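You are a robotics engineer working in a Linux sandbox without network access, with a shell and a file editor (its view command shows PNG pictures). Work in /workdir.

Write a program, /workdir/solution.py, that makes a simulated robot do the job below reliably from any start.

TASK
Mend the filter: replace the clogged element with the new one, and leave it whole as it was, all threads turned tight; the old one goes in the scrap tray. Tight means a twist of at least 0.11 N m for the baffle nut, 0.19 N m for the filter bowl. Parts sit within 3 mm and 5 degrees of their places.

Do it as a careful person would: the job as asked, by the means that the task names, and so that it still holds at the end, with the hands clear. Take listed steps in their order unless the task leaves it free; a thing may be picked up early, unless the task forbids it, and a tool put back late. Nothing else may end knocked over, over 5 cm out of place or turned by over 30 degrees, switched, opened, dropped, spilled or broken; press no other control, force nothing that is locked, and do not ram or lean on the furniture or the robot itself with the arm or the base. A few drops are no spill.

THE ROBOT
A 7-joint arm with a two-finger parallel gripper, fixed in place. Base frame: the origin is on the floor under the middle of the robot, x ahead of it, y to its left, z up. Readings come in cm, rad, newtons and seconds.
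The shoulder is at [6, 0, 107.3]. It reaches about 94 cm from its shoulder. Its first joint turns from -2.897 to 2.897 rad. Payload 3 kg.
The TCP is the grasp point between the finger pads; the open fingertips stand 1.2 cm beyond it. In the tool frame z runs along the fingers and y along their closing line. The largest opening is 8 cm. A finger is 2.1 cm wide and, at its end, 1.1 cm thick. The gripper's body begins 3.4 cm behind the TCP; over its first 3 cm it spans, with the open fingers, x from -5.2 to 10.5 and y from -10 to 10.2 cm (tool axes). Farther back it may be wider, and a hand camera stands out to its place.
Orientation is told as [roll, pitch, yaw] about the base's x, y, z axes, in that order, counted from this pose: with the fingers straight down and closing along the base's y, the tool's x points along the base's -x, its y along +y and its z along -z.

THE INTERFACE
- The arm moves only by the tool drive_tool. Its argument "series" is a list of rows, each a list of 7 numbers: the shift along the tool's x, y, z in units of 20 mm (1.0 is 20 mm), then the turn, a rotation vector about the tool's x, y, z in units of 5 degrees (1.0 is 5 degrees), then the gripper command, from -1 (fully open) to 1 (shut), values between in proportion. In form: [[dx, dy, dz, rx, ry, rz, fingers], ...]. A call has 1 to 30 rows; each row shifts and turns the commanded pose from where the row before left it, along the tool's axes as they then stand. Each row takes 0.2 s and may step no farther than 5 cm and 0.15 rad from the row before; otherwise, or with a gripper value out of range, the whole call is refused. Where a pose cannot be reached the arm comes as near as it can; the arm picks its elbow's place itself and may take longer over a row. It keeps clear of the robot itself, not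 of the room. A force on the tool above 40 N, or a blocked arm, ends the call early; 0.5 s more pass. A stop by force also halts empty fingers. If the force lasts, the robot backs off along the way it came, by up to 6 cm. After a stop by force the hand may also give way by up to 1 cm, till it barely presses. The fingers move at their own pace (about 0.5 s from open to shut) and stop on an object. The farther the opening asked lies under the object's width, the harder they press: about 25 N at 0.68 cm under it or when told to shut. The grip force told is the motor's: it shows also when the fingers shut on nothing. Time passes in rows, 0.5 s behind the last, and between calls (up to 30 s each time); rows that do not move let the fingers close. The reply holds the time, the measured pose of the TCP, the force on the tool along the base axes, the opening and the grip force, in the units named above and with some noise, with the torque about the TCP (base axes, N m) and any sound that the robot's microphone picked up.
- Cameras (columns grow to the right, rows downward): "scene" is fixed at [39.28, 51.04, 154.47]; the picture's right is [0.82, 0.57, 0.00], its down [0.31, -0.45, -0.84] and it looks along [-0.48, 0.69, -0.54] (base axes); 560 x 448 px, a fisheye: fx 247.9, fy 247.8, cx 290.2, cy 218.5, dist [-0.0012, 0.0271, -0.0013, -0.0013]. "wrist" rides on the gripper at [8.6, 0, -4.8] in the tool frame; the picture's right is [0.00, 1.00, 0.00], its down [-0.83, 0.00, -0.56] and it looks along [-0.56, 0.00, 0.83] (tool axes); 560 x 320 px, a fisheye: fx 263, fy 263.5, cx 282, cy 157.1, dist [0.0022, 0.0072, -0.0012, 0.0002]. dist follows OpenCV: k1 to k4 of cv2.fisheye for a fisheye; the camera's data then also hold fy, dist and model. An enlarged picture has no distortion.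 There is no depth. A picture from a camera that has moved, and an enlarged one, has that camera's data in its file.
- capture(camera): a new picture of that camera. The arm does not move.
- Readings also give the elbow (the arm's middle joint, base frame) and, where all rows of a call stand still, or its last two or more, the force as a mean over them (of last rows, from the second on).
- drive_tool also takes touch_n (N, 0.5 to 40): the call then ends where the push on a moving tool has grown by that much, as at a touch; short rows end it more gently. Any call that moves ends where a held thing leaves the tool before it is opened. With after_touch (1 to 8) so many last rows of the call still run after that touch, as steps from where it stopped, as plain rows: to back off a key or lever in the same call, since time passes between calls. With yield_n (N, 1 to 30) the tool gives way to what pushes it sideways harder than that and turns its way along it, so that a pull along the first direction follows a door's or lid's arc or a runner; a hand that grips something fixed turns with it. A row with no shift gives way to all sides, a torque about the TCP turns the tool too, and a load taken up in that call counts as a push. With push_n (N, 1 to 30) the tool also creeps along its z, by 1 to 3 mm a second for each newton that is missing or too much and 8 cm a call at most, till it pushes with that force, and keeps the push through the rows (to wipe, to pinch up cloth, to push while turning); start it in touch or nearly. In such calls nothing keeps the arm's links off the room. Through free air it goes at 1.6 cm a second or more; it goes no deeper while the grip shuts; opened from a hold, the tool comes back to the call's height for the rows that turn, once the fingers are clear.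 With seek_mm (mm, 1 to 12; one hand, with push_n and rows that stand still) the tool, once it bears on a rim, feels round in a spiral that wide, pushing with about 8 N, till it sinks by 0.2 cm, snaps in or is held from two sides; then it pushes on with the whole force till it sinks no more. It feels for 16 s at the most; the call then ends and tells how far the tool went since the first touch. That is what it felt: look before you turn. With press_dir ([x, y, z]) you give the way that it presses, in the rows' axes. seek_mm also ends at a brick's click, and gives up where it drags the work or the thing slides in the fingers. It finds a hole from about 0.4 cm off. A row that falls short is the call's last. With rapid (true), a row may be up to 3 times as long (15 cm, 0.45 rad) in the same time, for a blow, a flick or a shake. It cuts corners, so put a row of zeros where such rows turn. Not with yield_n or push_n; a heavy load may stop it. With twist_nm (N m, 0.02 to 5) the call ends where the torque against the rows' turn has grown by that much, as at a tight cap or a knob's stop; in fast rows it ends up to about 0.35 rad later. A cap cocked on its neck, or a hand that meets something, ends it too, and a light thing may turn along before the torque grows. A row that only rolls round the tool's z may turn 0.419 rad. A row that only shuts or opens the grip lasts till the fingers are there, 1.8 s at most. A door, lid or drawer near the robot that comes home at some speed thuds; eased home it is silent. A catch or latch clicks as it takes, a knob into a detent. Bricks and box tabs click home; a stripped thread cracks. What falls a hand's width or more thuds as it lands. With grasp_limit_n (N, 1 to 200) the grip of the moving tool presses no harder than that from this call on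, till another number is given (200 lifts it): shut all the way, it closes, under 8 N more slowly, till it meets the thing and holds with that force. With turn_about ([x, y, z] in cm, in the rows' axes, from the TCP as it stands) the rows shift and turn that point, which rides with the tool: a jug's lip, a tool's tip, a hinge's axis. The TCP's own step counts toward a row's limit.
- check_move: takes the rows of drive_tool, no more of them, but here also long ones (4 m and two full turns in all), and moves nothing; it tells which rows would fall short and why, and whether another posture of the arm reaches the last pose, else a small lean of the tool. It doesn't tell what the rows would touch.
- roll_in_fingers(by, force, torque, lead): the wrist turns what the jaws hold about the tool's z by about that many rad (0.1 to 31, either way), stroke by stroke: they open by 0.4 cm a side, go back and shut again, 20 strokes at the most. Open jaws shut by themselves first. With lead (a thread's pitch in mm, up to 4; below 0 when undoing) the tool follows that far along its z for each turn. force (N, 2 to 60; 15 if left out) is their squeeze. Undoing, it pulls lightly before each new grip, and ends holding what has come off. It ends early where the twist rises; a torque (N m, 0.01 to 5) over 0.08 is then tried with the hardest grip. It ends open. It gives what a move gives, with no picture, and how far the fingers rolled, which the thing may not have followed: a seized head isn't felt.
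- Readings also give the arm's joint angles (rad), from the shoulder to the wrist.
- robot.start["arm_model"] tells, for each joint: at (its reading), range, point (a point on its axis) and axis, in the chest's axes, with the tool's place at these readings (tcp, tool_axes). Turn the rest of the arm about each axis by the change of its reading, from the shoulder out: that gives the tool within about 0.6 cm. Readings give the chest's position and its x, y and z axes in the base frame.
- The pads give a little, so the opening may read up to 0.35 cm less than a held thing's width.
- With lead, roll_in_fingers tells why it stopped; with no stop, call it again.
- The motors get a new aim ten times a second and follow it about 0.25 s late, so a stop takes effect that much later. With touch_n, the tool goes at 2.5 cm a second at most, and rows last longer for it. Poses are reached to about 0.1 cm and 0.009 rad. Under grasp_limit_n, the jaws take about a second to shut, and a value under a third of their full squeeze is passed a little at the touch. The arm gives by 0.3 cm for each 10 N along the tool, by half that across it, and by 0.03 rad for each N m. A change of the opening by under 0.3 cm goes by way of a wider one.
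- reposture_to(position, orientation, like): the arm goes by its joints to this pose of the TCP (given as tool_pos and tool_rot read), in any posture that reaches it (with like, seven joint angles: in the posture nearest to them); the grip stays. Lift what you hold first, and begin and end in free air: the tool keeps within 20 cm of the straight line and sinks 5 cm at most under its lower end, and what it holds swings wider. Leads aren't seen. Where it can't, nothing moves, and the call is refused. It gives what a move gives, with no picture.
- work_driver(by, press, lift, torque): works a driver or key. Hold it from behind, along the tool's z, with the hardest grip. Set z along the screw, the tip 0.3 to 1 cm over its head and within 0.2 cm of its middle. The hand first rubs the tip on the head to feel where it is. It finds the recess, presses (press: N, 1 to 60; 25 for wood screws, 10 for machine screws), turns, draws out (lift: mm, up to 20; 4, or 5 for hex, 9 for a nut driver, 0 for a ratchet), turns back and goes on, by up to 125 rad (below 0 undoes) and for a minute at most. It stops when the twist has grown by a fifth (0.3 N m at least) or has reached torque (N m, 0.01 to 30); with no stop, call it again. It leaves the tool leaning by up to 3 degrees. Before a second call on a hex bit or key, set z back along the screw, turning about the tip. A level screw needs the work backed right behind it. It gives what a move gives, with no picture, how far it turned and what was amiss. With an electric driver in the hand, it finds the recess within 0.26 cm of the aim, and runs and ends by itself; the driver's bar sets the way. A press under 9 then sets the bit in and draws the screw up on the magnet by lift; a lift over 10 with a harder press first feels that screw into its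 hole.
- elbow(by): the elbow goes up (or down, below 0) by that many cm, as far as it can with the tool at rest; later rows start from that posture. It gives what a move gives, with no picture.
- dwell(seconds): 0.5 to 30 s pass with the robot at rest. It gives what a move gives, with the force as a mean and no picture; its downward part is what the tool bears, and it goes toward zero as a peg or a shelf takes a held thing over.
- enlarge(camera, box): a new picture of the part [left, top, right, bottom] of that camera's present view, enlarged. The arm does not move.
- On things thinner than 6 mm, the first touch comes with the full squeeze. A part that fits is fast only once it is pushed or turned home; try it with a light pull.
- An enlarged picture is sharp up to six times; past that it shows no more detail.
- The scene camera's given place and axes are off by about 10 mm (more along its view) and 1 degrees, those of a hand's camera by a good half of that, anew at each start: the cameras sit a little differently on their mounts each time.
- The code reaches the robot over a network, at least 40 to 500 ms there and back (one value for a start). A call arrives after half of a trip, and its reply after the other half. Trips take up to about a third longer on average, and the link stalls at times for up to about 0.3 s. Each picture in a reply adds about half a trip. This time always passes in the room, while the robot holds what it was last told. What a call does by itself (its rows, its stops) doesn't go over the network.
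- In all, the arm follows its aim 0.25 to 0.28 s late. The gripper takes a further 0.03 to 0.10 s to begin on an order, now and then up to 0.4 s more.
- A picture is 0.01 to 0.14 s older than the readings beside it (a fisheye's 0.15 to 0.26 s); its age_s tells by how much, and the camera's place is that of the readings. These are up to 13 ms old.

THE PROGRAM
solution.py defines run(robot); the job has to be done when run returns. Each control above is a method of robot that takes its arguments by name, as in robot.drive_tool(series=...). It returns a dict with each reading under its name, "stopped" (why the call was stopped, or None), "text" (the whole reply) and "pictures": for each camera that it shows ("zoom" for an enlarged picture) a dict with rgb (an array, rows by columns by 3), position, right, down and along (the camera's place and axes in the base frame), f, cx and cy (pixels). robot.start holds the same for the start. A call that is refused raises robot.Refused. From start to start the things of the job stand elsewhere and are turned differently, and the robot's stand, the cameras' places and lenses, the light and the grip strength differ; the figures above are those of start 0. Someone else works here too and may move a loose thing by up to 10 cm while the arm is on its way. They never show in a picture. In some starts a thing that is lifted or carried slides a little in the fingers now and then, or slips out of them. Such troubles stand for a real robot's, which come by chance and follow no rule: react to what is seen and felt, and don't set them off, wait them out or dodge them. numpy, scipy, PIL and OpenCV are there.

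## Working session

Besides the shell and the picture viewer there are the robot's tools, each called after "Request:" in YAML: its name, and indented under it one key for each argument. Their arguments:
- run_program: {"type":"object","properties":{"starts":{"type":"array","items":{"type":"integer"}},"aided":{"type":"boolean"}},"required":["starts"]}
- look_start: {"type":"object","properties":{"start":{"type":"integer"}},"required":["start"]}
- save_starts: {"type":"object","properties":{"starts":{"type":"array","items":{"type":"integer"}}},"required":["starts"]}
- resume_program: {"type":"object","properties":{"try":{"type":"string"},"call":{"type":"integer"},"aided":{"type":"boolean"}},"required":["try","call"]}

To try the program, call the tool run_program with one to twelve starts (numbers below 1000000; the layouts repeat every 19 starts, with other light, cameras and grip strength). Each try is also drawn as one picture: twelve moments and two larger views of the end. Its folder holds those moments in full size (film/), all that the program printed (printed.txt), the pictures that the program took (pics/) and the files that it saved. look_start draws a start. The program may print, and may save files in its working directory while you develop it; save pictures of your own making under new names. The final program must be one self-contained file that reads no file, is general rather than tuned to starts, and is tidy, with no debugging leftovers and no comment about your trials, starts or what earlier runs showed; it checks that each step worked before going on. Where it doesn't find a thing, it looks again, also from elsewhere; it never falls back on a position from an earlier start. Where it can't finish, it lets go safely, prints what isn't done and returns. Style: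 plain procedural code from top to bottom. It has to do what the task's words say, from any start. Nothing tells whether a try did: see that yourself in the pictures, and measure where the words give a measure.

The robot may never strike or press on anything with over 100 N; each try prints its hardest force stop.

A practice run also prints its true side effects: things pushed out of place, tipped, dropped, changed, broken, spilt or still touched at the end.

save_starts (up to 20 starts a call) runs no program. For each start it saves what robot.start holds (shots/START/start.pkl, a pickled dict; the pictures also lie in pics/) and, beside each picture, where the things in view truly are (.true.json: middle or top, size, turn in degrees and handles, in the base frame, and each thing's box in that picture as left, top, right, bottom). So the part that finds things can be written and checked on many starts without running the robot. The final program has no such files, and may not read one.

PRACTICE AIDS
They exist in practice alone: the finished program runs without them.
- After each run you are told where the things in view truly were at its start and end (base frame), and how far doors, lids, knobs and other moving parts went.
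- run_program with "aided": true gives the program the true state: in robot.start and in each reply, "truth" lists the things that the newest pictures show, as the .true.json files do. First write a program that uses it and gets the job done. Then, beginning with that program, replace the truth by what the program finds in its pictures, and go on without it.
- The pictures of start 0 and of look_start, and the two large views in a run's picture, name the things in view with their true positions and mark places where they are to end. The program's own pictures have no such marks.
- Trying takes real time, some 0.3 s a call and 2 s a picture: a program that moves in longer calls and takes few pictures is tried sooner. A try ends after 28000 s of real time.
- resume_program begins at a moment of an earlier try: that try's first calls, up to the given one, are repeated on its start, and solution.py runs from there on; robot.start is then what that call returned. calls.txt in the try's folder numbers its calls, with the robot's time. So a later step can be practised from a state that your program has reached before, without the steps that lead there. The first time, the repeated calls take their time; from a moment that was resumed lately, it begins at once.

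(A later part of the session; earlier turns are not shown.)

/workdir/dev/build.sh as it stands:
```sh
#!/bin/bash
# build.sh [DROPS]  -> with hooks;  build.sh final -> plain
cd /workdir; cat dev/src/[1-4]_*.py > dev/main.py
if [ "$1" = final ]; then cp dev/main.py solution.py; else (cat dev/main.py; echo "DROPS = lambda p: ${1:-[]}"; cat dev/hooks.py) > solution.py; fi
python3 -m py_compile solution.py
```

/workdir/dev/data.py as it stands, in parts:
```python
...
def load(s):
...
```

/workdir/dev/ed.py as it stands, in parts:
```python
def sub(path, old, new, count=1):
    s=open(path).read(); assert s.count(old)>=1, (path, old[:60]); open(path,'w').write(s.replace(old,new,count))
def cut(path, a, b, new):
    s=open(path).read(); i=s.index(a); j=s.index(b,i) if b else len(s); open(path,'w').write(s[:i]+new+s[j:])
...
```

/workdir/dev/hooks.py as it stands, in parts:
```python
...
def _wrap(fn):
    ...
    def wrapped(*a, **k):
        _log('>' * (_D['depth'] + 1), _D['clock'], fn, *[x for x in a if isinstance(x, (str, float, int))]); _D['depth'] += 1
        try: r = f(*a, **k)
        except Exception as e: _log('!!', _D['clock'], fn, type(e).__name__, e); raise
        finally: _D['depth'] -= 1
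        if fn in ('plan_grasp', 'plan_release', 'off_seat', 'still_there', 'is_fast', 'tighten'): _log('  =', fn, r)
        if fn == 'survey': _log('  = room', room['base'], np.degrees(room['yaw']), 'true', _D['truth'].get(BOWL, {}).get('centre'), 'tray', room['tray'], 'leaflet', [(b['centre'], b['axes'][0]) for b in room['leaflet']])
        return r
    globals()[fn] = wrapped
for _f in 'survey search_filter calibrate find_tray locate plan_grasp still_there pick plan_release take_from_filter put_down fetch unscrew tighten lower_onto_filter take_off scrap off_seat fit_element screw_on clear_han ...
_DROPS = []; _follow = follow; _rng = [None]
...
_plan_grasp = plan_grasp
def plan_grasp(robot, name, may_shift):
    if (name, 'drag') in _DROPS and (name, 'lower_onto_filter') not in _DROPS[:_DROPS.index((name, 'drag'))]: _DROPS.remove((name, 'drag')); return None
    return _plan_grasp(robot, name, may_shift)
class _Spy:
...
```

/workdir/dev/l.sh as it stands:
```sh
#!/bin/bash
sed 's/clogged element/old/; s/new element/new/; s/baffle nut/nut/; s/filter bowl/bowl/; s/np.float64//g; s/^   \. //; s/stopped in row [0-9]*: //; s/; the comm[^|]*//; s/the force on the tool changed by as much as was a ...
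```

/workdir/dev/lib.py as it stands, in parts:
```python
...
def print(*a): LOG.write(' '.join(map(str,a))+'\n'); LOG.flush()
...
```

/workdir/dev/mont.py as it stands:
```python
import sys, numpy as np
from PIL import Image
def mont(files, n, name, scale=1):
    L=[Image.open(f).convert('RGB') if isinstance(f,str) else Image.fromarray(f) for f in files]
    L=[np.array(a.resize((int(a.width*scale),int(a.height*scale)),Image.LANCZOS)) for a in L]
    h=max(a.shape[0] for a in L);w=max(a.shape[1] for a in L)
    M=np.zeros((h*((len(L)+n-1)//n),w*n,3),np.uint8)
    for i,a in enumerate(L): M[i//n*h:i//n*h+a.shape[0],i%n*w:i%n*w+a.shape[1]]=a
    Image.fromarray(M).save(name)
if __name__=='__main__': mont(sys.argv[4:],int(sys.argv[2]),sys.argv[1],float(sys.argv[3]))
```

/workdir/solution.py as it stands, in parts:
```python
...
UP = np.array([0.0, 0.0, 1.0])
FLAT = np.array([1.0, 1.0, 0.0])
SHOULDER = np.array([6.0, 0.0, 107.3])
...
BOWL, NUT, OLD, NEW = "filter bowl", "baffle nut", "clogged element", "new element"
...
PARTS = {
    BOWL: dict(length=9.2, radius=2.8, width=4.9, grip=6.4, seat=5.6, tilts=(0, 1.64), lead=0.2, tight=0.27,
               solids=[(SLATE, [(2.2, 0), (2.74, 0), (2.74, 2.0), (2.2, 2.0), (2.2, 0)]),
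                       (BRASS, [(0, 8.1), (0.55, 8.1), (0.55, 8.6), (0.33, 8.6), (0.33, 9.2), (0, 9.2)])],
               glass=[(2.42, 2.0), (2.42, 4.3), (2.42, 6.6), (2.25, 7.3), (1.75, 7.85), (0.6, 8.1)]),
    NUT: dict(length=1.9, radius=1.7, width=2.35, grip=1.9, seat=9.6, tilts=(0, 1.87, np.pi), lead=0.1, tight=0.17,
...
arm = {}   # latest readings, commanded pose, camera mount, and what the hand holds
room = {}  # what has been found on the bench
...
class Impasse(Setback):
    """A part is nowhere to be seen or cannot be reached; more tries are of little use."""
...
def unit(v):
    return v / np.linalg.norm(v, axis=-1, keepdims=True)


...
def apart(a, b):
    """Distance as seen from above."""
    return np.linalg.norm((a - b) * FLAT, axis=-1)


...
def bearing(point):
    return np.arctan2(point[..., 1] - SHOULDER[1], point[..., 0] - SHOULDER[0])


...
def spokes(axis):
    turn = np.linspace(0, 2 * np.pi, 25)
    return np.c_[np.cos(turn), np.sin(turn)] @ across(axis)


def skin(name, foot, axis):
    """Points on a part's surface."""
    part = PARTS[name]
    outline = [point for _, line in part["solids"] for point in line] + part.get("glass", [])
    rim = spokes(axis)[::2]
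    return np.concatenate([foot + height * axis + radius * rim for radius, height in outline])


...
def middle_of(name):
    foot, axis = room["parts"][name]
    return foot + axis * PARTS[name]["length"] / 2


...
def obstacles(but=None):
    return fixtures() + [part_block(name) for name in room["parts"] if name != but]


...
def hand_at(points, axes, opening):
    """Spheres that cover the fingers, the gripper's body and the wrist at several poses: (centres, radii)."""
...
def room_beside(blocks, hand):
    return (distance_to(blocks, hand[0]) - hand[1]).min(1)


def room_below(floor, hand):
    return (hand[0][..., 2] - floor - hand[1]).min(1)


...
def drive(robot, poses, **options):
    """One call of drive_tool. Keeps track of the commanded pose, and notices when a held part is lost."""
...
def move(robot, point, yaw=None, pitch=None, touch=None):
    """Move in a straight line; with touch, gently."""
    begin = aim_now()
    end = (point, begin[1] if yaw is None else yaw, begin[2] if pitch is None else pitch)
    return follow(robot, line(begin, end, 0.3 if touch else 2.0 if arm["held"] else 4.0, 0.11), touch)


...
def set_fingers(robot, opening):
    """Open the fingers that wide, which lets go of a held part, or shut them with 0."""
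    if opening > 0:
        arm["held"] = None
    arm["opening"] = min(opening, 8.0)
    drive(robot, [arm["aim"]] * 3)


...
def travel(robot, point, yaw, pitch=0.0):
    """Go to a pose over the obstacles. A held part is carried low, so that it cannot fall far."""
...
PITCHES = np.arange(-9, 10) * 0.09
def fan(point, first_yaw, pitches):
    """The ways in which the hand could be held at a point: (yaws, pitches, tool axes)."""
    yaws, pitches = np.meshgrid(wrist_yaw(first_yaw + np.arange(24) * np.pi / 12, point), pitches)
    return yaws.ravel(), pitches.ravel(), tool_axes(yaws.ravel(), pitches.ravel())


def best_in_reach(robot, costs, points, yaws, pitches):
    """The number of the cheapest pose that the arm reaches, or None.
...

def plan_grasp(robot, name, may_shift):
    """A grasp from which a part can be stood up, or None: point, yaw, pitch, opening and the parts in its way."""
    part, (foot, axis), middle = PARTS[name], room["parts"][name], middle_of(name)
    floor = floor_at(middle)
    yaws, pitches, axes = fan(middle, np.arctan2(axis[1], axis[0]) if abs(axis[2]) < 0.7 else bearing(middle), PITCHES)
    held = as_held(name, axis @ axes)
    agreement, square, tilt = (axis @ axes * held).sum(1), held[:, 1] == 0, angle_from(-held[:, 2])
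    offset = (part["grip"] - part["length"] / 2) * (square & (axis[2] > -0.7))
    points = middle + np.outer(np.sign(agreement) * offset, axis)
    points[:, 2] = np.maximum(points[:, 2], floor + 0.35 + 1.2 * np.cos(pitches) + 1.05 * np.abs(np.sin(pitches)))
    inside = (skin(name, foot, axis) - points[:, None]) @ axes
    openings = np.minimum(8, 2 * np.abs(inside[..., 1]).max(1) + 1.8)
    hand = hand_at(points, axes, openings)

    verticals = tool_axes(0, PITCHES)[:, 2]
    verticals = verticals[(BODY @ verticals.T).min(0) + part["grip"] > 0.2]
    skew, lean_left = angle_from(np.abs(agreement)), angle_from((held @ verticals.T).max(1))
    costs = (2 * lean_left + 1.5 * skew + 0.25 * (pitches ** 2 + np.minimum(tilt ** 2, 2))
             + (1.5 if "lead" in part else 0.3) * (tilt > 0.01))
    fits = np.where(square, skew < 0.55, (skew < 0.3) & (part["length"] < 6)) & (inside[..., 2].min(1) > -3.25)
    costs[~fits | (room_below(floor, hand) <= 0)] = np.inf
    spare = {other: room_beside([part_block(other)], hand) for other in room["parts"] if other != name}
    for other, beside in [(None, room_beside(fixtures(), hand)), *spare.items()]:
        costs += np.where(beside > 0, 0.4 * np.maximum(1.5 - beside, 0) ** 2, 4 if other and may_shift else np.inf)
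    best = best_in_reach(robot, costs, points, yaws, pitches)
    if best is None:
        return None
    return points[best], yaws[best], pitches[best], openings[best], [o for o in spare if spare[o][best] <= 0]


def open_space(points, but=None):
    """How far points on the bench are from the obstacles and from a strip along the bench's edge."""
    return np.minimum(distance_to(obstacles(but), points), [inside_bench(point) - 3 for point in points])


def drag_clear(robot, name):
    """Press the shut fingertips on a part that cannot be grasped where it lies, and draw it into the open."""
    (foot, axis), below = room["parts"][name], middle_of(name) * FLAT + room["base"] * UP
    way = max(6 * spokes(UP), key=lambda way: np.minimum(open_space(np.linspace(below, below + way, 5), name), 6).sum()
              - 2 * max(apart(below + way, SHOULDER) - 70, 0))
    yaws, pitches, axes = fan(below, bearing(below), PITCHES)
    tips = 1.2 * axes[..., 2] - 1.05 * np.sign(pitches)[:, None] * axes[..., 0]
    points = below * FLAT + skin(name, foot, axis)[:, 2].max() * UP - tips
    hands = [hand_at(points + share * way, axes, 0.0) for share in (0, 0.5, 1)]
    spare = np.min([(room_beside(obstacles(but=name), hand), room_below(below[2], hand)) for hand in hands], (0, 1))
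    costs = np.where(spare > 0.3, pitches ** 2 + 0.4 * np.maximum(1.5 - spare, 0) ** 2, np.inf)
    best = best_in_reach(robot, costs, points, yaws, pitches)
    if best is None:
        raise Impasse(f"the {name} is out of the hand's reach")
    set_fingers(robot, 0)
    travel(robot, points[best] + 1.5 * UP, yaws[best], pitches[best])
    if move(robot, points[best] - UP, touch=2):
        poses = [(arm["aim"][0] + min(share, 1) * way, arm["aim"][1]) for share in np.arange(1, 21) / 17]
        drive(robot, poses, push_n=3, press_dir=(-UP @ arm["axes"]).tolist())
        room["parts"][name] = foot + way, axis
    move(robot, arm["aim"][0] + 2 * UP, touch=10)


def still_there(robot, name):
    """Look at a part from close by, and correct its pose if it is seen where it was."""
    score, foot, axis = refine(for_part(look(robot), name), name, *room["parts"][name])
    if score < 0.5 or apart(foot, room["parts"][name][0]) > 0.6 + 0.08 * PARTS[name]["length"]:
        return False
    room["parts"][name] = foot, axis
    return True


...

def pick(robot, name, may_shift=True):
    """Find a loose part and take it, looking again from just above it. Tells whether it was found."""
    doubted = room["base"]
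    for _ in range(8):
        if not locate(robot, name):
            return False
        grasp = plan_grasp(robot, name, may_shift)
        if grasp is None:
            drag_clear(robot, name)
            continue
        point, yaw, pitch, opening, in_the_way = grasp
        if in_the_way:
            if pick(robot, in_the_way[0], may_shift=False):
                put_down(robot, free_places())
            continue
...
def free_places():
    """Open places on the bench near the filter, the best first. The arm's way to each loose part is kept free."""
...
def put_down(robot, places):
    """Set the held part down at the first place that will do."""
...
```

View /workdir/runs/026_start111/film.png

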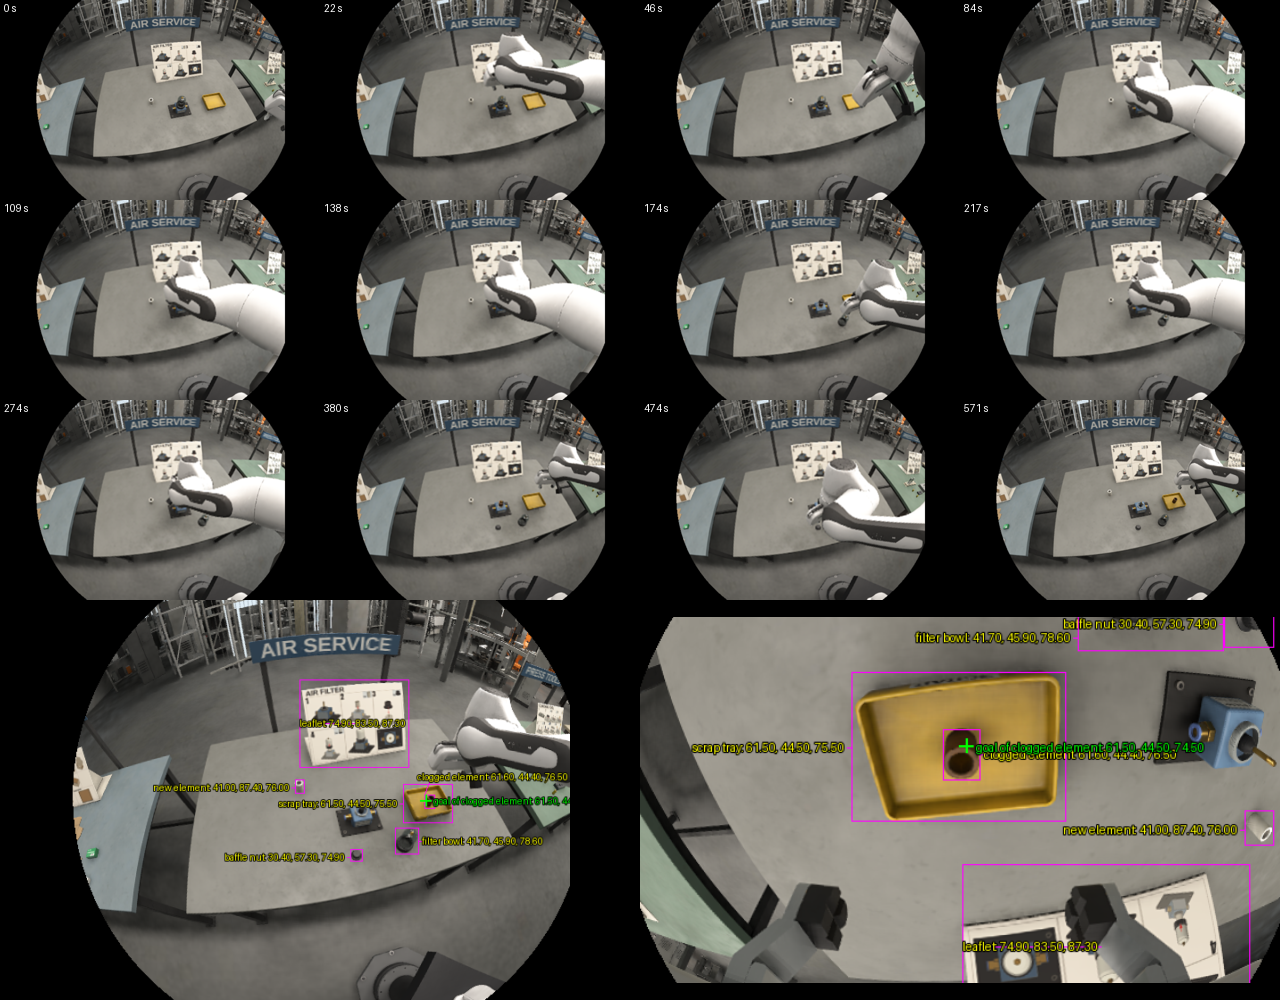

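```bash
cd /workdir; python3 - <<'E'
import pickle,glob,numpy as np,json
S=np.array([6,0])
R=[]
for k in range(19):
    t=json.load(open(glob.glob(f'shots/{k}/pics/*wrist*.true.json')[0]))
    t2=json.load(open(glob.glob(f'shots/{k}/pics/*scene*.true.json')[0]))
    things=(t if isinstance(t,list) else t.get('things',t))+(t2 if isinstance(t2,list) else t2.get('things',t2))
    e=[x for x in things if x['name']=='new element']
    c=np.array(e[0].get('centre') or e[0].get('middle'))[:2] if e else None
    r=np.linalg.norm(c-S) if e else np.nan; R.append(r)
    rng=np.random.default_rng(0); a=rng.uniform(0,2*np.pi,20000); d=rng.uniform(5,10,20000)
    rr=np.linalg.norm(c-S+np.c_[d*np.cos(a),d*np.sin(a)],axis=1) if e else np.zeros(1)
    print(k,c,round(r,1),'P>88.5 %.2f P>96 %.2f'%((rr>88.5).mean(),(rr>96).mean()))
E
grep -h "new element" runs/0*_start*/log.txt | grep NEAR | awk '$6+0<0.3' | cut -c1-120; grep -l "NEAR.*new element 0.[012]" runs/*/log.txt; ls -d runs/*/ | wc -l
```

```text
0 [27.7 70.8] 74.1 P>88.5 0.00 P>96 0.00
1 [82.6 12.9] 77.7 P>88.5 0.00 P>96 0.00
2 [43.3 54.8] 66.3 P>88.5 0.00 P>96 0.00
3 [30.9 56.3] 61.6 P>88.5 0.00 P>96 0.00
4 [26.1 59.8] 63.1 P>88.5 0.00 P>96 0.00
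5 [35.7 59.8] 66.8 P>88.5 0.00 P>96 0.00
6 [42.9 70. ] 79.1 P>88.5 0.01 P>96 0.00
7 [26.3 81.5] 84.0 P>88.5 0.29 P>96 0.00
8 [27.9 70.6] 73.9 P>88.5 0.00 P>96 0.00
9 [32.8 68.5] 73.6 P>88.5 0.00 P>96 0.00
10 [19.7 61.8] 63.3 P>88.5 0.00 P>96 0.00
11 [35.8 47.8] 56.3 P>88.5 0.00 P>96 0.00
12 [55.8 61.2] 78.9 P>88.5 0.01 P>96 0.00
13 [40.8 58.9] 68.4 P>88.5 0.00 P>96 0.00
14 [30.1 68.9] 73.0 P>88.5 0.00 P>96 0.00
15 [23.1 72.7] 74.7 P>88.5 0.00 P>96 0.00
16 [35.8 81.9] 87.2 P>88.5 0.45 P>96 0.02
17 [43.3 71.3] 80.5 P>88.5 0.06 P>96 0.00
18 [20.  55.7] 57.4 P>88.5 0.00 P>96 0.00
 NEAR pic 18 new element 0.06 err [-5.38 -7.41 -0.  ]
 NEAR pic 40 new element 0.00 err [4.87 4.11 4.04]
 NEAR pic 45 new element 0.03 err [ 6.28 -3.88  0.02]
 NEAR pic 37 new element 0.17 err [ 7.1  -2.99 -0.12]
 NEAR pic 99 new element 0.00 err [6.95 6.32 4.01]
runs/021_start54/log.txt
runs/022_start61/log.txt
runs/024_start66/log.txt
runs/024_start68/log.txt
runs/024_start69/log.txt
122
```

```bash
cd /workdir; cat dev/drags.py; python3 dev/drags.py 024 2>&1 | cut -c1-220; cat dev/ed.py; cat dev/sh.py
```

```text
import sys,re,glob,numpy as np
sys.path.insert(0,'dev')
from sh import *
for d in sorted(glob.glob(f'runs/{sys.argv[1]}_start*'),key=lambda d:int(d.split('start')[1])):
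    S=shots(d[5:]); L=open(d+'/log.txt').read().split('\n'); room=S[max(S)]['room']; H=m.heading(room['yaw']); out=[]
    for i,l in enumerate(L):
        if l.startswith('>') and ' drag_clear ' in l:
            name=' '.join(l.split()[3:5]); t=float(l.split()[1])
            f=lambda tr:f"({(H@(np.array(tr['centre'])-room['base']))[0]:.0f},{(H@(np.array(tr['centre'])-room['base']))[1]:.0f},{tr['centre'][2]-74:.0f})t{tr['tilt']}"
            a=[k for k in S.values() if k['clock']<=t and name in (k['fresh'] or [])][-1]['truth'][name]
            ks=[k for k in S.values() if k['clock']>t and name in (k['fresh'] or [])]
            out.append(f"{name.split()[1 if 'elem' not in name else 0][:4]}@{t:.0f} {f(a)}->"+(f(ks[0]['truth'][name]) if ks else 'LOST'))
    print(d[9:],' | '.join(out))
Traceback (most recent call last):
  File "/workdir/dev/drags.py", line 5, in <module>
    S=shots(d[5:]); L=open(d+'/log.txt').read().split('\n'); room=S[max(S)]['room']; H=m.heading(room['yaw']); out=[]
  File "/workdir/dev/sh.py", line 7, in shots
    with open(f'runs/{run}/shots.pkl','rb') as f:
         ~~~~^^^^^^^^^^^^^^^^^^^^^^^^^^^^^^
FileNotFoundError: [Errno 2] No such file or directory: 'runs/024_start57/shots.pkl'
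def sub(path, old, new, count=1):
    s=open(path).read(); assert s.count(old)>=1, (path, old[:60]); open(path,'w').write(s.replace(old,new,count))
def cut(path, a, b, new):
    s=open(path).read(); i=s.index(a); j=s.index(b,i) if b else len(s); open(path,'w').write(s[:i]+new+s[j:])
H,M,S,J,K=['/workdir/dev/'+x for x in('src/1_head.py','src/2_move.py','src/3_see.py','src/4_job.py','hooks.py')]
import sys; sys.path.insert(0,'dev')
import pickle, numpy as np, cv2, main as m
from mont import mont
np.set_printoptions(precision=2,suppress=True,linewidth=200)
def shots(run):
    out={}
    with open(f'runs/{run}/shots.pkl','rb') as f:
        while True:
            try: k=pickle.load(f); out[k['n']]=k
            except Exception: return out
def setup(k):
    m.room.clear(); m.room.update(k['room']); p=k['pic']
    m.arm.update(point=p['tool'][0],axes=p['tool'][1],gap=k['gap'],grey=k['grey'],mount=k['mount']); return m.prepare(p)
if __name__=='__main__':
    L=[]
    for a in sys.argv[3:]:
        run,ns=a.split(':'); S=shots(run)
        for n in ns.split(','): L.append((255*(S[int(n)]['pic']['rgb']/255.)**.7).astype(np.uint8))
    mont(L,int(sys.argv[1]),'pics/r.png',float(sys.argv[2]))
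```

```bash
cd /workdir; grep -n "NEAR pic 18" -B14 -A40 runs/021_start54/log.txt | bash dev/l.sh | cut -c1-210 | head -80
```

```text
253->>>> 388.50 locate new
254- . 390.60 set_fingers<locate<pick p [59.84 43.83 93.44] r [-0. 0. 0.68] F [ 0.7 0.2 -0.1] Mz -0.02 g 7.94 0.10 q [ 0.2 0.99 -0.11] 
255- . 392.20 follow<move<travel p [59.83 43.82 94.39] r [ 0. -0. 0.68] F [-0.5 -0.4 -0.7] Mz 0.03 g 7.94 0.10 q [ 0.2 0.99 -0.11] 
256- . 395.70 follow<travel<travel p [33.53 76.09 94.74] r [-0. -0.12 1.22] F [0.4 0. 0.8] Mz 0.03 g 7.94 0.00 q [ 0.07 1.13 -0.02] 
257- . 396.60 look<look<open_view p [33.53 76.07 94.7 ] r [ 0. -0.12 1.22] F [-0.8 -0.7 0. ] Mz -0.02 g 7.94 0.10 q [ 0.07 1.13 -0.02] 
258- SEE 396.60 pic 17 new rad 3 cpu 0.42 OK scores [(0.89, 0), (0.33, 90)] at [35.83 81.8 76. ] yaw 0.00 err [ 0.03 -0.1 -0. ] true tilt 0 -84.00
259->>>> 396.60 plan_grasp new True
260- = plan_grasp ((array([35.83, 81.8 , 77.1 ]), (1.22), (-0.54), (4.52)), [])
261- . 399.80 follow<travel<travel p [35.71 81.76 94.72] r [ 0. -0.54 1.22] F [-0.4 0.1 0.2] Mz 0.04 g 7.94 0.00 q [ 0.09 0.56 -0.04] 
262- . 400.90 follow<move<travel p [35.72 81.68 87.86] r [ 0. -0.54 1.22] F [-0.2 0.1 0.4] Mz -0.02 g 7.94 0.00 q [ 0.09 0.47 -0.04] 
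263- . 402.40 set_fingers<pick<fetch p [35.69 81.66 87.67] r [ 0. -0.54 1.22] F [0.3 0.3 0.8] Mz 0.03 g 4.56 0.10 q [ 0.09 0.47 -0.04] 
264- . 403.50 follow<move<pick p [35.73 81.88 85.6 ] r [ 0. -0.54 1.22] F [-0.6 -0.6 0.5] Mz -0.02 g 4.56 0.20 q [ 0.08 0.46 -0.04] 
265->>>> 403.50 still_there new
266- . 404.40 look<look<still_there p [35.72 81.88 85.58] r [ 0. -0.54 1.22] F [-0.4 0.1 0.2] Mz 0.00 g 4.56 0.10 q [ 0.08 0.46 -0.04] 
267: NEAR pic 18 new 0.06 err [-5.38 -7.41 -0. ]
268- = still_there False
269->>>> 404.40 locate new
270- . 406.30 set_fingers<locate<pick p [35.72 81.88 85.59] r [ 0. -0.54 1.22] F [ 0.3 -0.4 0.2] Mz 0.02 g 7.95 0.10 q [ 0.08 0.46 -0.04] 
271- . 408.20 follow<move<travel p [35.76 81.87 94.27] r [-0.01 -0.54 1.22] F [ 1.4 -0.5 0. ] Mz 0.05 g 7.95 0.10 q [ 0.13 0.56 -0.05] 
272- . 409.90 follow<travel<travel p [33.13 76.16 94.43] r [ 0. -0.13 1.22] F [0.1 0.1 0.2] Mz 0.02 g 7.95 0.20 q [ 0.1 1.11 -0.02] 
273- . 410.80 look<look<open_view p [33.14 76.17 94.4 ] r [ 0. -0.12 1.22] F [ 0.1 -0.4 -0.5] Mz 0.04 g 7.95 0.20 q [ 0.1 1.11 -0.02] 
274- SEE 410.80 pic 19 new rad 3 cpu 0.11 NONE scores []
275- SEE 410.80 pic 19 new rad 35 cpu 5.28 OK scores [(0.89, 0), (0.89, 0), (0.89, 0), (0.89, 0)] at [42.5 88.84 76. ] yaw 0.00 err [-0. -0.16 -0. ] true tilt 0 -82.00
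276- . 418.70 follow<move<travel p [33.17 76.15 95.14] r [ 0. -0.13 1.22] F [-0.1 -1. -0.1] Mz 0.01 g 7.95 0.10 q [ 0.1 1.12 -0.02] 
277- . 419.90 follow<travel<travel p [37.74 77.66 95.16] r [ 0. -0.3 1.19] F [0.6 0.3 0.1] Mz 0.03 g 7.95 0.00 q [ 0.11 0.9 -0.05] 
278- . 420.80 look<look<open_view p [37.72 77.66 95.15] r [ 0. -0.3 1.19] F [-0.1 0.3 0.1] Mz -0.01 g 7.95 0.00 q [ 0.11 0.9 -0.05] 
279- SEE 420.80 pic 20 new rad 3 cpu 0.42 OK scores [(0.88, 0), (0.32, 90)] at [42.51 88.82 76. ] yaw 0.00 err [ 0.01 -0.18 -0. ] true tilt 0 -82.00
280->>>> 420.80 plan_grasp new True
281-!! 420.80 plan_grasp Setback there is no way to grasp the new where it lies
282-!! 420.80 pick Setback there is no way to grasp the new where it lies
283-!! 420.80 fetch Setback there is no way to grasp the new where it lies
284-!! 420.80 fit_element Setback there is no way to grasp the new where it lies
285-> 420.80 clear_hand
286- . 423.30 set_fingers<clear_hand p [37.72 77.66 95.14] r [ 0. -0.3 1.19] F [-0.8 -0.4 0. ] Mz 0.03 g 7.95 0.00 q [ 0.11 0.9 -0.05] 
287-> 423.30 fit_element new
288->> 423.30 fetch new
289->>> 423.30 pick new
290->>>> 423.30 locate new
291- . 424.70 set_fingers<locate<pick p [37.72 77.66 95.14] r [ 0. -0.3 1.19] F [ 0.4 -0.6 -0.6] Mz 0.01 g 7.95 0.00 q [ 0.11 0.9 -0.05] 
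292- . 426.90 follow<move<travel p [37.83 77.81 96.13] r [ 0. -0.3 1.19] F [ 0.2 0.3 -0.5] Mz -0.01 g 7.95 0.10 q [ 0.11 0.93 -0.05] 
293- . 427.80 follow<travel<travel p [37.21 76.94 96.46] r [-0.01 -0.3 1.18] F [-0.1 0. -0.5] Mz 0.04 g 7.95 0.00 q [ 0.1 0.88 -0.03] 
294- . 428.70 look<look<open_view p [37.21 76.94 96.43] r [-0.01 -0.3 1.18] F [-0.2 -0.2 -0.5] Mz -0.01 g 7.95 0.20 q [ 0.1 0.88 -0.03] 
295- SEE 428.70 pic 21 new rad 3 cpu 0.41 OK scores [(0.9, 0), (0.29, 90)] at [42.52 88.85 76. ] yaw 0.00 err [ 0.02 -0.15 -0. ] true tilt 0 -82.00
296->>>> 428.70 plan_grasp new True
297-!! 428.70 plan_grasp Setback there is no way to grasp the new where it lies
298-!! 428.70 pick Setback there is no way to grasp the new where it lies
299-!! 428.70 fetch Setback there is no way to grasp the new where it lies
300-!! 428.70 fit_element Setback there is no way to grasp the new where it lies
301-> 428.70 clear_hand
302- . 431.20 set_fingers<clear_hand p [37.22 76.94 96.44] r [-0.01 -0.3 1.18] F [ 0. -0.6 -0.2] Mz 0.01 g 7.95 0.00 q [ 0.1 0.88 -0.03] 
303-> 431.20 fit_element new
304->> 431.20 fetch new
305->>> 431.20 pick new
306->>>> 431.20 locate new
307- . 432.50 set_fingers<locate<pick p [37.22 76.94 96.44] r [-0.01 -0.3 1.18] F [-1.3 -0.6 0.8] Mz 0.07 g 7.95 0.10 q [ 0.1 0.88 -0.03] 
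```

```bash
cd /workdir; for d in runs/024_start*; do awk -v d=$d '/ drag_clear / && /^>/ {n=$4" "$5; print "--",d,$0; print "   before:", last[n]; on=1; next} / SEE /{ m=$5" "$6; s=$0; sub(/.* at /,"",s); last[m]=s; if(on&&m==n){print "   after:",s; on=0} } on && /drag_clear/ && /^   \./ {print "     ",$0}' $d/log.txt; done | bash dev/l.sh | cut -c1-190 | grep -v "set_fingers" | head -150
```

```text
-- runs/024_start57 >>> 1459.30 drag_clear old
 before: [45.3 49.76 75.97] yaw 0.00 err [ 0. -0.04 -0.03] true tilt 0 108.00
 . 1476.80 drag_clear<pick<scrap p [43.21 44.35 79.25] r [-0. -0. 1.42] F [-0.5 -1.5 3. ] Mz -0.05 g 0.00 20.50 q [ 0.8 0.66 -1.07] 
 after: [44.64 48. 75.97] yaw 0.00 err [ 0.04 -0.1 -0.03] true tilt 0 106.00
-- runs/024_start57 >>>> 1920.20 drag_clear new
 before: [25.14 78.47 75.37] yaw 124.20 err [ 0.04 -0.03 -0.03] true tilt 90 34.00
 . 1938.60 drag_clear<pick<fetch p [24.53 73.14 76.97] r [-0.01 -0.27 1.33] F [ 0.1 -0.4 -1.2] Mz 0.00 g 0.01 19.50 q [ 0.92 0.6 -0.5 ] 
 after: [25.15 76.84 75.37] yaw 128.54 err [ 0.05 -0.06 -0.03] true tilt 90 36.00
-- runs/024_start57 >>>> 2463.50 drag_clear nut
 before: [33.61 40.52 74.92] yaw -180.00 err [-0.09 -0.18 0.02] true tilt 180 -173.00
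 . 2482.90 drag_clear<pick<fetch p [38.43 44.27 77.11] r [0. 0. 1.23] F [0. 0. 2.7] Mz -0.01 g 0.00 19.40 q [ 0.9 0.62 -0.89] 
 after: [38.03 43.97 74.92] yaw -180.00 err [-0.17 -0.13 0.02] true tilt 180 -173.00
-- runs/024_start59 >>> 613.40 drag_clear old
 before: [67.56 43.35 75.47] yaw 134.27 err [-0.04 -0.15 0.07] true tilt 90 -135.00
 after: [67.53 43.41 75.47] yaw 134.27 err [-0.07 -0.09 0.07] true tilt 90 -135.00
-- runs/024_start59 >>>> 878.20 drag_clear new
 before: [42.95 48.66 76.07] yaw 0.00 err [-0.05 -0.14 0.07] true tilt 180 101.00
 . 900.60 drag_clear<pick<fetch p [47.68 45.1 79.19] r [ 0. 0. -0.65] F [-1.5 -0.6 5.4] Mz 0.02 g 0.01 32.80 q [-0.18 0.57 1.59] 
 after: [47.55 45.33 76.07] yaw 0.00 err [ 0.05 -0.17 0.07] true tilt 180 101.00
-- runs/024_start59 >>>> 996.80 drag_clear nut
 before: [47.23 71.72 75.02] yaw 0.00 err [0.03 0.02 0.12] true tilt 0 94.00
 . 1018.00 drag_clear<pick<fetch p [44.27 67.18 77.43] r [ 0.01 -0.45 0.53] F [1.7 0.8 2.1] Mz -0.03 g 0.03 34.10 q [-0.58 0.37 1.04] 
 after: [44.23 67.57 75.02] yaw 0.00 err [ 0.03 -0.03 0.12] true tilt 0 93.00
-- runs/024_start59 >>>> 1204.80 drag_clear bowl
 before: [54.75 37.91 78.67] yaw 0.00 err [0.05 0.01 0.07] true tilt 0 -98.00
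 . 1224.00 drag_clear<pick<fetch p [50.08 41.46 84.22] r [-0. 0. 0.93] F [0. 0.2 0.5] Mz 0.03 g 0.00 32.80 q [-0.19 0.64 -0.04] 
 after: [49.86 42.63 76.62] yaw 135.80 err [-0.04 0.03 0.02] true tilt 94 -137.00
-- runs/024_start60 >>>> 718.60 drag_clear new
 before: [29.26 61.37 75.43] yaw 115.80 err [ 0.06 -0.03 0.03] true tilt 90 -155.00
 . 740.10 drag_clear<pick<fetch p [36.11 62.19 76.41] r [0. 0.09 3.04] F [0.4 0.4 1. ] Mz -0.01 g 0.01 20.80 q [-1.08 0.96 -1.34] 
 after: [30.66 61.66 75.43] yaw 110.07 err [ 0.06 -0.04 0.03] true tilt 90 -160.00
-- runs/024_start60 >>>> 870.10 drag_clear nut
 before: [26.31 61.21 74.98] yaw 0.00 err [0.11 0.01 0.08] true tilt 0 92.00
 . 891.30 drag_clear<pick<fetch p [21.38 64.7 77.09] r [ 0. -0. 1.52] F [ 0.8 -0.6 1.6] Mz -0.05 g 0.00 20.20 q [ 0.34 0.66 -0.38] 
 after: [21.83 64.67 74.98] yaw 0.00 err [0.03 0.07 0.08] true tilt 0 92.00
-- runs/024_start60 >>>> 1072.30 drag_clear bowl
 before: [46.03 37.59 78.63] yaw 0.00 err [ 0.03 -0.11 0.03] true tilt 0 23.00
 after: [39.7 43.19 78.63] yaw 0.00 err [ 0. -0.11 0.03] true tilt 0 25.00
-- runs/024_start61 >>>> 1405.80 drag_clear new
 before: [42.25 78.55 75.39] yaw 102.67 err [-0.05 -0.05 -0.01] true tilt 90 -168.00
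 . 1423.90 drag_clear<pick<fetch p [40.1 73.24 77.93] r [ 0. -0.54 1.14] F [0. 0.8 0.9] Mz 0.01 g 0.00 18.10 q [ 1.09 0.36 -0.64] 
 after: [41.08 75.11 75.39] yaw 104.20 err [-0.02 -0.09 -0.01] true tilt 90 -167.00
-- runs/024_start62 >>> 546.50 drag_clear old
 before: [52.8 62.04 75.34] yaw 43.06 err [-0. -0.06 -0.06] true tilt 90 -48.00
 after: [52.79 62.05 75.34] yaw 41.53 err [-0.01 -0.05 -0.06] true tilt 90 -48.00
-- runs/024_start62 >>>> 731.10 drag_clear new
 before: [35.82 59.92 75.99] yaw 0.00 err [ 0.02 -0.08 -0.01] true tilt 0 -94.00
 . 748.70 drag_clear<pick<fetch p [31.11 63.45 79.2 ] r [-0. 0. 1.11] F [ 0.6 -1.4 4.4] Mz -0.01 g 0.02 26.60 q [-0.34 0.74 0.28] 
 after: [30.98 63.43 75.99] yaw 0.00 err [-0.02 -0.07 -0.01] true tilt 0 -94.00
-- runs/024_start62 >>>> 834.00 drag_clear nut
 before: [17.55 72.44 74.94] yaw 0.00 err [0.05 0.04 0.04] true tilt 0 -128.00
 . 855.90 drag_clear<pick<fetch p [22.32 68.9 77.09] r [-0. 0. 1.68] F [-0.5 -0.7 2.5] Mz -0.03 g 0.01 26.30 q [-0.45 0.8 -0.1 ] 
 after: [22.39 68.85 74.94] yaw 0.00 err [-0.01 0.05 0.04] true tilt 0 -128.00
-- runs/024_start62 >>>> 1034.30 drag_clear bowl
 before: [47.4 49. 78.59] yaw 0.00 err [-0. -0.1 -0.01] true tilt 0 27.00
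 . 1050.40 drag_clear<pick<fetch p [42.51 52.59 84.55] r [0. 0. 1.13] F [-0.3 0.9 4. ] Mz 0.01 g 0.00 17.50 q [-0.27 0.72 0. ] 
 after: [47.15 48.86 78.59] yaw 0.00 err [ 0.05 -0.04 -0.01] true tilt 0 28.00
-- runs/024_start63 >>> 719.80 drag_clear old
 before: [59.77 45.08 76.01] yaw 0.00 err [-0.03 -0.02 0.01] true tilt 0 -45.00
 . 741.20 drag_clear<pick<scrap p [59.07 39.07 79.18] r [0. 0. 1.74] F [-0.5 0.5 2.1] Mz 0.03 g 0.00 19.70 q [-0.39 0.69 -0.87] 
 after: [59.21 39.38 76.01] yaw 0.00 err [ 0.01 -0.12 0.01] true tilt 0 -45.00
-- runs/024_start63 >>>> 919.00 drag_clear new
 before: [45.45 64.97 76.01] yaw 0.00 err [ 0.05 -0.13 0.01] true tilt 0 -27.00
 . 937.90 drag_clear<pick<fetch p [41.79 60.16 79.2 ] r [-0. -0. 1.55] F [0.5 0.1 2.9] Mz 0.01 g 0.02 20.20 q [-0.51 0.82 -0.23] 
 after: [42.12 60.65 76.01] yaw 0.00 err [ 0.02 -0.05 0.01] true tilt 0 -27.00
-- runs/024_start63 >>>> 1044.80 drag_clear nut
 before: [26.94 62.97 74.96] yaw 0.00 err [0.04 0.07 0.06] true tilt 0 89.00
 after: [23.44 69.52 74.96] yaw -180.00 err [ 0.14 -0.88 0.06] true tilt 0 93.00
-- runs/024_start63 >>>> 1280.50 drag_clear bowl
 before: [47.53 33.96 76.49] yaw -123.06 err [ 0.03 -0.04 -0.11] true tilt 94 -37.00
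 . 1324.00 drag_clear<pick<fetch p [52.25 37.66 80.34] r [ 0. -0. 0.95] F [-0.3 -0.7 3.2] Mz 0.03 g 0.00 19.60 q [-0.29 0.56 -0.07] 
 after: [51.15 36.91 76.49] yaw -125.73 err [ 0.05 -0.09 -0.11] true tilt 94 -40.00
-- runs/024_start66 >>> 573.80 drag_clear old
 before: [55.77 51.74 75.38] yaw 55.80 err [ 0.07 -0.16 -0.02] true tilt 90 -34.00
 . 592.10 drag_clear<pick<scrap p [51.29 46.78 78.23] r [-0. 0.09 0.28] F [1.2 1.2 3.9] Mz -0.02 g 0.00 18.30 q [-0.01 0.74 0.51] 
 after: [52.63 48.52 75.41] yaw 56.94 err [ 0.03 -0.08 0.01] true tilt 90 -32.00
-- runs/024_start66 >>>> 757.40 drag_clear new
 before: [37.7 65.09 75.38] yaw 41.53 err [ 0.2 -0.11 -0.02] true tilt 90 133.00
 . 774.50 drag_clear<pick<fetch p [31.48 65.26 77.11] r [0. 0.18 1.38] F [-0.2 -0.5 -1.1] Mz 0.00 g 0.01 18.20 q [-0.31 1.05 -0.02] 
 after: [34.8 64.94 75.38] yaw 43.06 err [ 0.1 -0.06 -0.02] true tilt 90 133.00
-- runs/024_start66 >>>> 952.90 drag_clear nut
 before: [22.79 62.5 74.97] yaw 0.00 err [ 0.09 -0. 0.07] true tilt 0 97.00
 . 971.50 drag_clear<pick<fetch p [17.83 66.09 77.11] r [0. 0. 1.57] F [ 0. -0.8 1.2] Mz -0.02 g 0.01 18.00 q [-0.86 0.85 0.29] 
 after: [18.54 65.56 74.97] yaw 0.00 err [ 0.04 -0.04 0.07] true tilt 0 97.00
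-- runs/024_start66 >>>> 1159.50 drag_clear bowl
 before: [37.6 40.7 76.51] yaw -131.46 err [ 0. -0.1 -0.09] true tilt 94 -47.00
 . 1182.80 drag_clear<pick<fetch p [32.76 44.29 79.13] r [ 0. -0. 1.18] F [ 0.2 -0.7 0.9] Mz 0.00 g 0.00 18.10 q [-0.67 0.49 0.32] 
 after: [35.94 41.76 76.57] yaw -128.54 err [-0.06 -0.14 -0.03] true tilt 94 159.00
-- runs/024_start67 >>>> 1926.50 drag_clear new
 before: [24.69 59.39 75.38] yaw -7.26 err [-0.01 -0.11 -0.02] true tilt 90 -97.00
 . 1944.70 drag_clear<pick<fetch p [29.41 55.62 77.51] r [ 0. -0. 1.26] F [ 0. 0. -0.5] Mz 0.00 g 0.00 24.30 q [ 0.87 0.72 -0.64] 
 after: [26.08 56.58 75.38] yaw 0.00 err [-0.02 -0.22 -0.02] true tilt 90 -92.00
-- runs/024_start67 >>>> 2185.40 drag_clear nut
 before: [40.32 46.61 74.93] yaw 0.00 err [0.02 0.01 0.03] true tilt 0 92.00
 . 2204.70 drag_clear<pick<fetch p [35.44 50.06 77.1 ] r [-0. -0. 1.2] F [ 0.4 -0.3 2.4] Mz 0.04 g 0.00 29.60 q [ 1.12 0.83 -0.84] 
 after: [36.51 49.67 74.93] yaw 0.00 err [ 0.01 -0.03 0.03] true tilt 0 92.00
-- runs/024_start69 >>>> 1333.80 drag_clear new
 before: [57.45 58.43 75.43] yaw 45.73 err [ 0.15 -0.07 0.03] true tilt 90 -45.00
 . 1359.70 drag_clear<pick<fetch p [58.97 52.93 76.62] r [-0.01 0.18 -2.56] F [-0.1 -0.7 0.2] Mz 0.01 g 0.00 27.90 q [-1.22 0.91 -2.38] 
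 after: [57.11 56.52 75.41] yaw 44.20 err [ 0.01 -0.18 0.01] true tilt 90 135.00
-- runs/024_start69 >>>> 1642.80 drag_clear nut
 before: [37.49 49.33 74.99] yaw -180.00 err [-0.11 -0.07 0.09] true tilt 180 48.00
 . 1665.60 drag_clear<pick<fetch p [31.13 46.81 77.18] r [0. 0.09 0.22] F [ 1.2 -0.4 3.4] Mz 0.00 g 0.00 32.10 q [-0.43 0.5 1.12] 
 after: [32.46 47.43 74.99] yaw -180.00 err [-0.04 -0.07 0.09] true tilt 180 48.00
-- runs/024_start69 >>>> 2203.70 drag_clear bowl
 before: [48.69 34.67 78.64] yaw 0.00 err [-0.01 -0.03 0.04] true tilt 0 22.00
 . 2224.40 drag_clear<pick<fetch p [42.54 35.63 84.64] r [0. 0. 0.95] F [-1.6 -0.3 5.8] Mz -0.07 g 0.00 32.70 q [-0.89 0.73 0.43] 
 after: [48.8 34.62 78.64] yaw 0.00 err [-0. -0.08 0.04] true tilt 0 22.00
-- runs/024_start70 >>>> 582.30 drag_clear new
 before: [43.46 58.98 76. ] yaw 0.00 err [ 0.06 -0.12 -0. ] true tilt 180 -66.00
 . 600.50 drag_clear<pick<fetch p [48.81 56.21 79.46] r [0. 0.36 1.01] F [-0.9 -0.4 2.8] Mz 0.00 g 0.00 21.50 q [-0.63 1.51 0.14] 
 after: [49.23 56.83 76. ] yaw 0.00 err [ 0.03 -0.07 -0. ] true tilt 180 -66.00
-- runs/024_start70 >>>> 684.30 drag_clear nut
 before: [34.38 36.81 74.95] yaw 0.00 err [-0.02 0.01 0.05] true tilt 0 40.00
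 . 702.80 drag_clear<pick<fetch p [37.94 32.06 77.11] r [ 0. -0.01 1.44] F [-0.5 1. 2.4] Mz 0.02 g 0.00 19.30 q [-0.95 0.41 0.02] 
 after: [37.89 32.09 74.95] yaw 0.00 err [ 3.49 -4.71 0.05] true tilt 0 40.00
-- runs/024_start70 >>>> 868.30 drag_clear bowl
 before: [26.93 49.11 76.55] yaw 180.00 err [-0.07 0.01 -0.05] true tilt 94 98.00
 . 888.60 drag_clear<pick<fetch p [22.14 52.69 80.23] r [0. 0. 1.43] F [ 0.5 -0.4 2.9] Mz -0.04 g 0.00 20.30 q [ 1.04 0.79 -0.82] 
 after: [22.54 50.4 76.55] yaw 178.47 err [-0.06 -0.1 -0.05] true tilt 94 92.00
-- runs/024_start71 >>> 803.20 drag_clear old
 before: [57.92 45.7 75.3 ] yaw 37.33 err [ 0.12 -0.1 -0.1 ] true tilt 90 -53.00
 . 823.40 drag_clear<pick<scrap p [53.27 42. 77.67] r [-0. 0. -0.06] F [-0.4 0.3 -0.5] Mz 0.04 g 0.00 16.50 q [-0.55 0.65 1.13] 
 after: [56.75 44.66 75.3 ] yaw 38.47 err [ 0.05 -0.04 -0.1 ] true tilt 90 -52.00
-- runs/024_start71 >>>> 968.30 drag_clear new
 before: [40.33 61.18 75.32] yaw 151.60 err [ 0.03 -0.12 -0.08] true tilt 90 -119.00
 . 989.30 drag_clear<pick<fetch p [34.49 62.69 77.91] r [-0. 0.09 1.32] F [-0.1 -0.6 3.4] Mz -0.01 g 0.00 16.90 q [-0.75 1. 0.21] 
 after: [36.34 63.35 75.32] yaw 152.74 err [ 0.04 -0.15 -0.08] true tilt 90 -118.00
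-- runs/024_start71 >>>> 1088.10 drag_clear nut
 before: [35.54 49.21 74.87] yaw 0.00 err [ 0.04 0.01 -0.03] true tilt 0 -26.00
 . 1108.70 drag_clear<pick<fetch p [29.18 46.4 76.79] r [0. 0.09 0.51] F [0.7 0. 0. ] Mz 0.00 g 0.00 16.90 q [-0.62 0.55 1. ] 
 after: [31.63 47.84 74.87] yaw 0.00 err [ 0.03 0.04 -0.03] true tilt 0 -26.00
-- runs/024_start71 >>>> 1474.10 drag_clear bowl
 before: [45.25 35.21 78.52] yaw 0.00 err [-0.05 -0.09 -0.08] true tilt 0 23.00
 . 1493.50 drag_clear<pick<fetch p [40.46 38.8 84.6 ] r [0. 0. 0.99] F [0.2 0.8 4. ] Mz 0.01 g 0.01 16.50 q [-0.2 0.51 -0.01] 
 after: [45.54 35.03 78.52] yaw 0.00 err [ 0.04 -0.07 -0.08] true tilt 0 22.00
```

```bash
cd /workdir/dev; cp -r src src_026; cp ../solution.py solution_026.py; cat > /tmp/e.py <<'E'
from ed import *
sub(J,'''def plan_grasp(robot, name, may_shift):
''','''def plan_grasp(robot, name, may_shift, pitches):
''')
sub(J,'''else bearing(middle), PITCHES)''','''else bearing(middle), pitches)''')
cut(J,'def drag_clear(robot, name):','def still_there','''def plan_drag(robot, name, way):
    """The pose in which the shut fingertips, or the rim of the bowl that they hold, bear on a part; or None."""
    below, held = middle_of(name) * FLAT + room["base"] * UP, arm["held"]
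    yaws, pitches, axes = fan(below, bearing(below), PITCHES)
    tips, costs = 1.2 * axes[..., 2] - 1.05 * np.sign(pitches)[:, None] * axes[..., 0], pitches ** 2
    if held:
        lean = axes @ held["axis"]
        tips = axes @ held["foot"] + PARTS[BOWL]["radius"] * unit(lean * lean[:, 2:] - 1.001 * UP)
        costs = np.where((lean[:, 2] > 0.05) & (lean[:, 2] < 0.9), lean[:, 2], np.inf)
    points = below * FLAT + skin(name, *room["parts"][name])[:, 2].max() * UP - tips
    hands = [hand_at(points + share * way, axes, arm["gap"] if held else 0.0) for share in (0, 0.5, 1)]
    spare = np.min([(room_beside(obstacles(but=name), hand), room_below(below[2], hand)) for hand in hands], (0, 1))
    costs += np.where(spare > 0.3, 0.4 * np.maximum(1.5 - spare, 0) ** 2, np.inf)
    best = best_in_reach(robot, costs, points, yaws, pitches)
    return None if best is None else (points[best], yaws[best], pitches[best])


def drag_clear(robot, name):
    """Press on a part that cannot be grasped where it lies, and draw it into the open.

    The shut fingertips do that; where they don't reach, the bowl is held out aslant as a rake.
    """
    below = middle_of(name) * FLAT + room["base"] * UP
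    way = max(max(6, apart(below, SHOULDER) - 84) * spokes(UP),
              key=lambda way: np.minimum(open_space(np.linspace(below, below + way, 5), name), 6).sum()
              - 2 * max(apart(below + way, SHOULDER) - 70, 0))
    plan = plan_drag(robot, name, way)
    if plan is None and name != BOWL and BOWL in room["parts"] and pick(robot, BOWL, False, [-0.63]):
        plan = plan_drag(robot, name, way)
    if plan is None:
        raise Impasse(f"the {name} is out of the hand's reach")
    point, yaw, pitch = plan
    set_fingers(robot, 0)
    travel(robot, point + 1.5 * UP, yaw, pitch)
    if move(robot, point - UP, touch=2):
        poses = [(arm["aim"][0] + min(share, 1) * way, arm["aim"][1]) for share in np.arange(1, 28) / 24]
        drive(robot, poses, push_n=2 if arm["held"] else 3, press_dir=(-UP @ arm["axes"]).tolist())
        foot, axis = room["parts"][name]
        room["parts"][name] = foot + way, axis
    move(robot, arm["aim"][0] + 2 * UP, touch=10)
    if arm["held"]:
        put_down(robot, free_places())


''')
sub(J,'def pick(robot, name, may_shift=True):','def pick(robot, name, may_shift=True, pitches=PITCHES):')
sub(J,'grasp = plan_grasp(robot, name, may_shift)','grasp = plan_grasp(robot, name, may_shift, pitches)')
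sub(K,'def plan_grasp(robot, name, may_shift):','def plan_grasp(robot, name, may_shift, pitches):')
sub(K,'return _plan_grasp(robot, name, may_shift)','return _plan_grasp(robot, name, may_shift, pitches)')
sub(K,"'plan_grasp', 'plan_release',","'plan_grasp', 'plan_drag', 'plan_release',")
sub(K,"clear_hand drag_clear'","clear_hand drag_clear plan_drag'")
E
PYTHONPATH=. python3 /tmp/e.py; cd ..; bash dev/build.sh
```

```text
(no output)
```

Request:
run_program:
  starts: [111,54]
  aided: true

```text
start 111: the program ran to its end; ended at 853 s after 545 calls; force stops 0; side effects: none; picture: runs/027_start111/film.png
truly, at the start (base frame, cm): new element middle [35.8, 81.9, 76.0], turned -84.0 degrees; baffle nut middle [41.7, 62.9, 84.5], turned -45.0 degrees; filter bowl middle [41.7, 62.9, 84.2], turned -45.0 degrees; clogged element middle [41.7, 62.9, 81.6], turned -45.0 degrees; scrap tray top [61.5, 44.5, 74.5], turned -45.0 degrees
truly, at the end (base frame, cm): new element middle [41.7, 62.9, 81.6], turned -85.0 degrees; baffle nut middle [41.7, 62.9, 84.5], turned 167.0 degrees; filter bowl middle [41.7, 62.9, 84.2], turned 167.0 degrees; clogged element middle [61.7, 44.6, 76.5], turned -45.0 degrees; scrap tray top [61.5, 44.5, 74.5], turned -45.0 degrees; scrap tray middle [61.5, 44.5, 75.5], turned -45.0 degrees; leaflet middle [74.9, 83.5, 87.3], turned -41.0 degrees
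The filter is mended.

start 54: the program ran to its end; ended at 857 s after 549 calls; force stops 0; side effects: none; picture: runs/027_start54/film.png
truly, at the start (base frame, cm): new element middle [35.8, 81.9, 76.0], turned -84.0 degrees; baffle nut middle [41.7, 62.9, 84.5], turned -45.0 degrees; filter bowl middle [41.7, 62.9, 84.2], turned -45.0 degrees; clogged element middle [41.7, 62.9, 81.6], turned -45.0 degrees; scrap tray top [61.5, 44.5, 74.5], turned -45.0 degrees
truly, at the end (base frame, cm): new element middle [41.8, 63.0, 81.6], turned -85.0 degrees; baffle nut middle [41.7, 62.9, 84.5], turned 60.0 degrees; filter bowl middle [41.7, 62.9, 84.2], turned 167.0 degrees; clogged element middle [61.6, 44.6, 76.5], turned -45.0 degrees; scrap tray top [61.5, 44.5, 74.5], turned -45.0 degrees; scrap tray middle [61.5, 44.5, 75.5], turned -45.0 degrees; leaflet middle [74.9, 83.5, 87.3], turned -41.0 degrees
The filter is mended.
```

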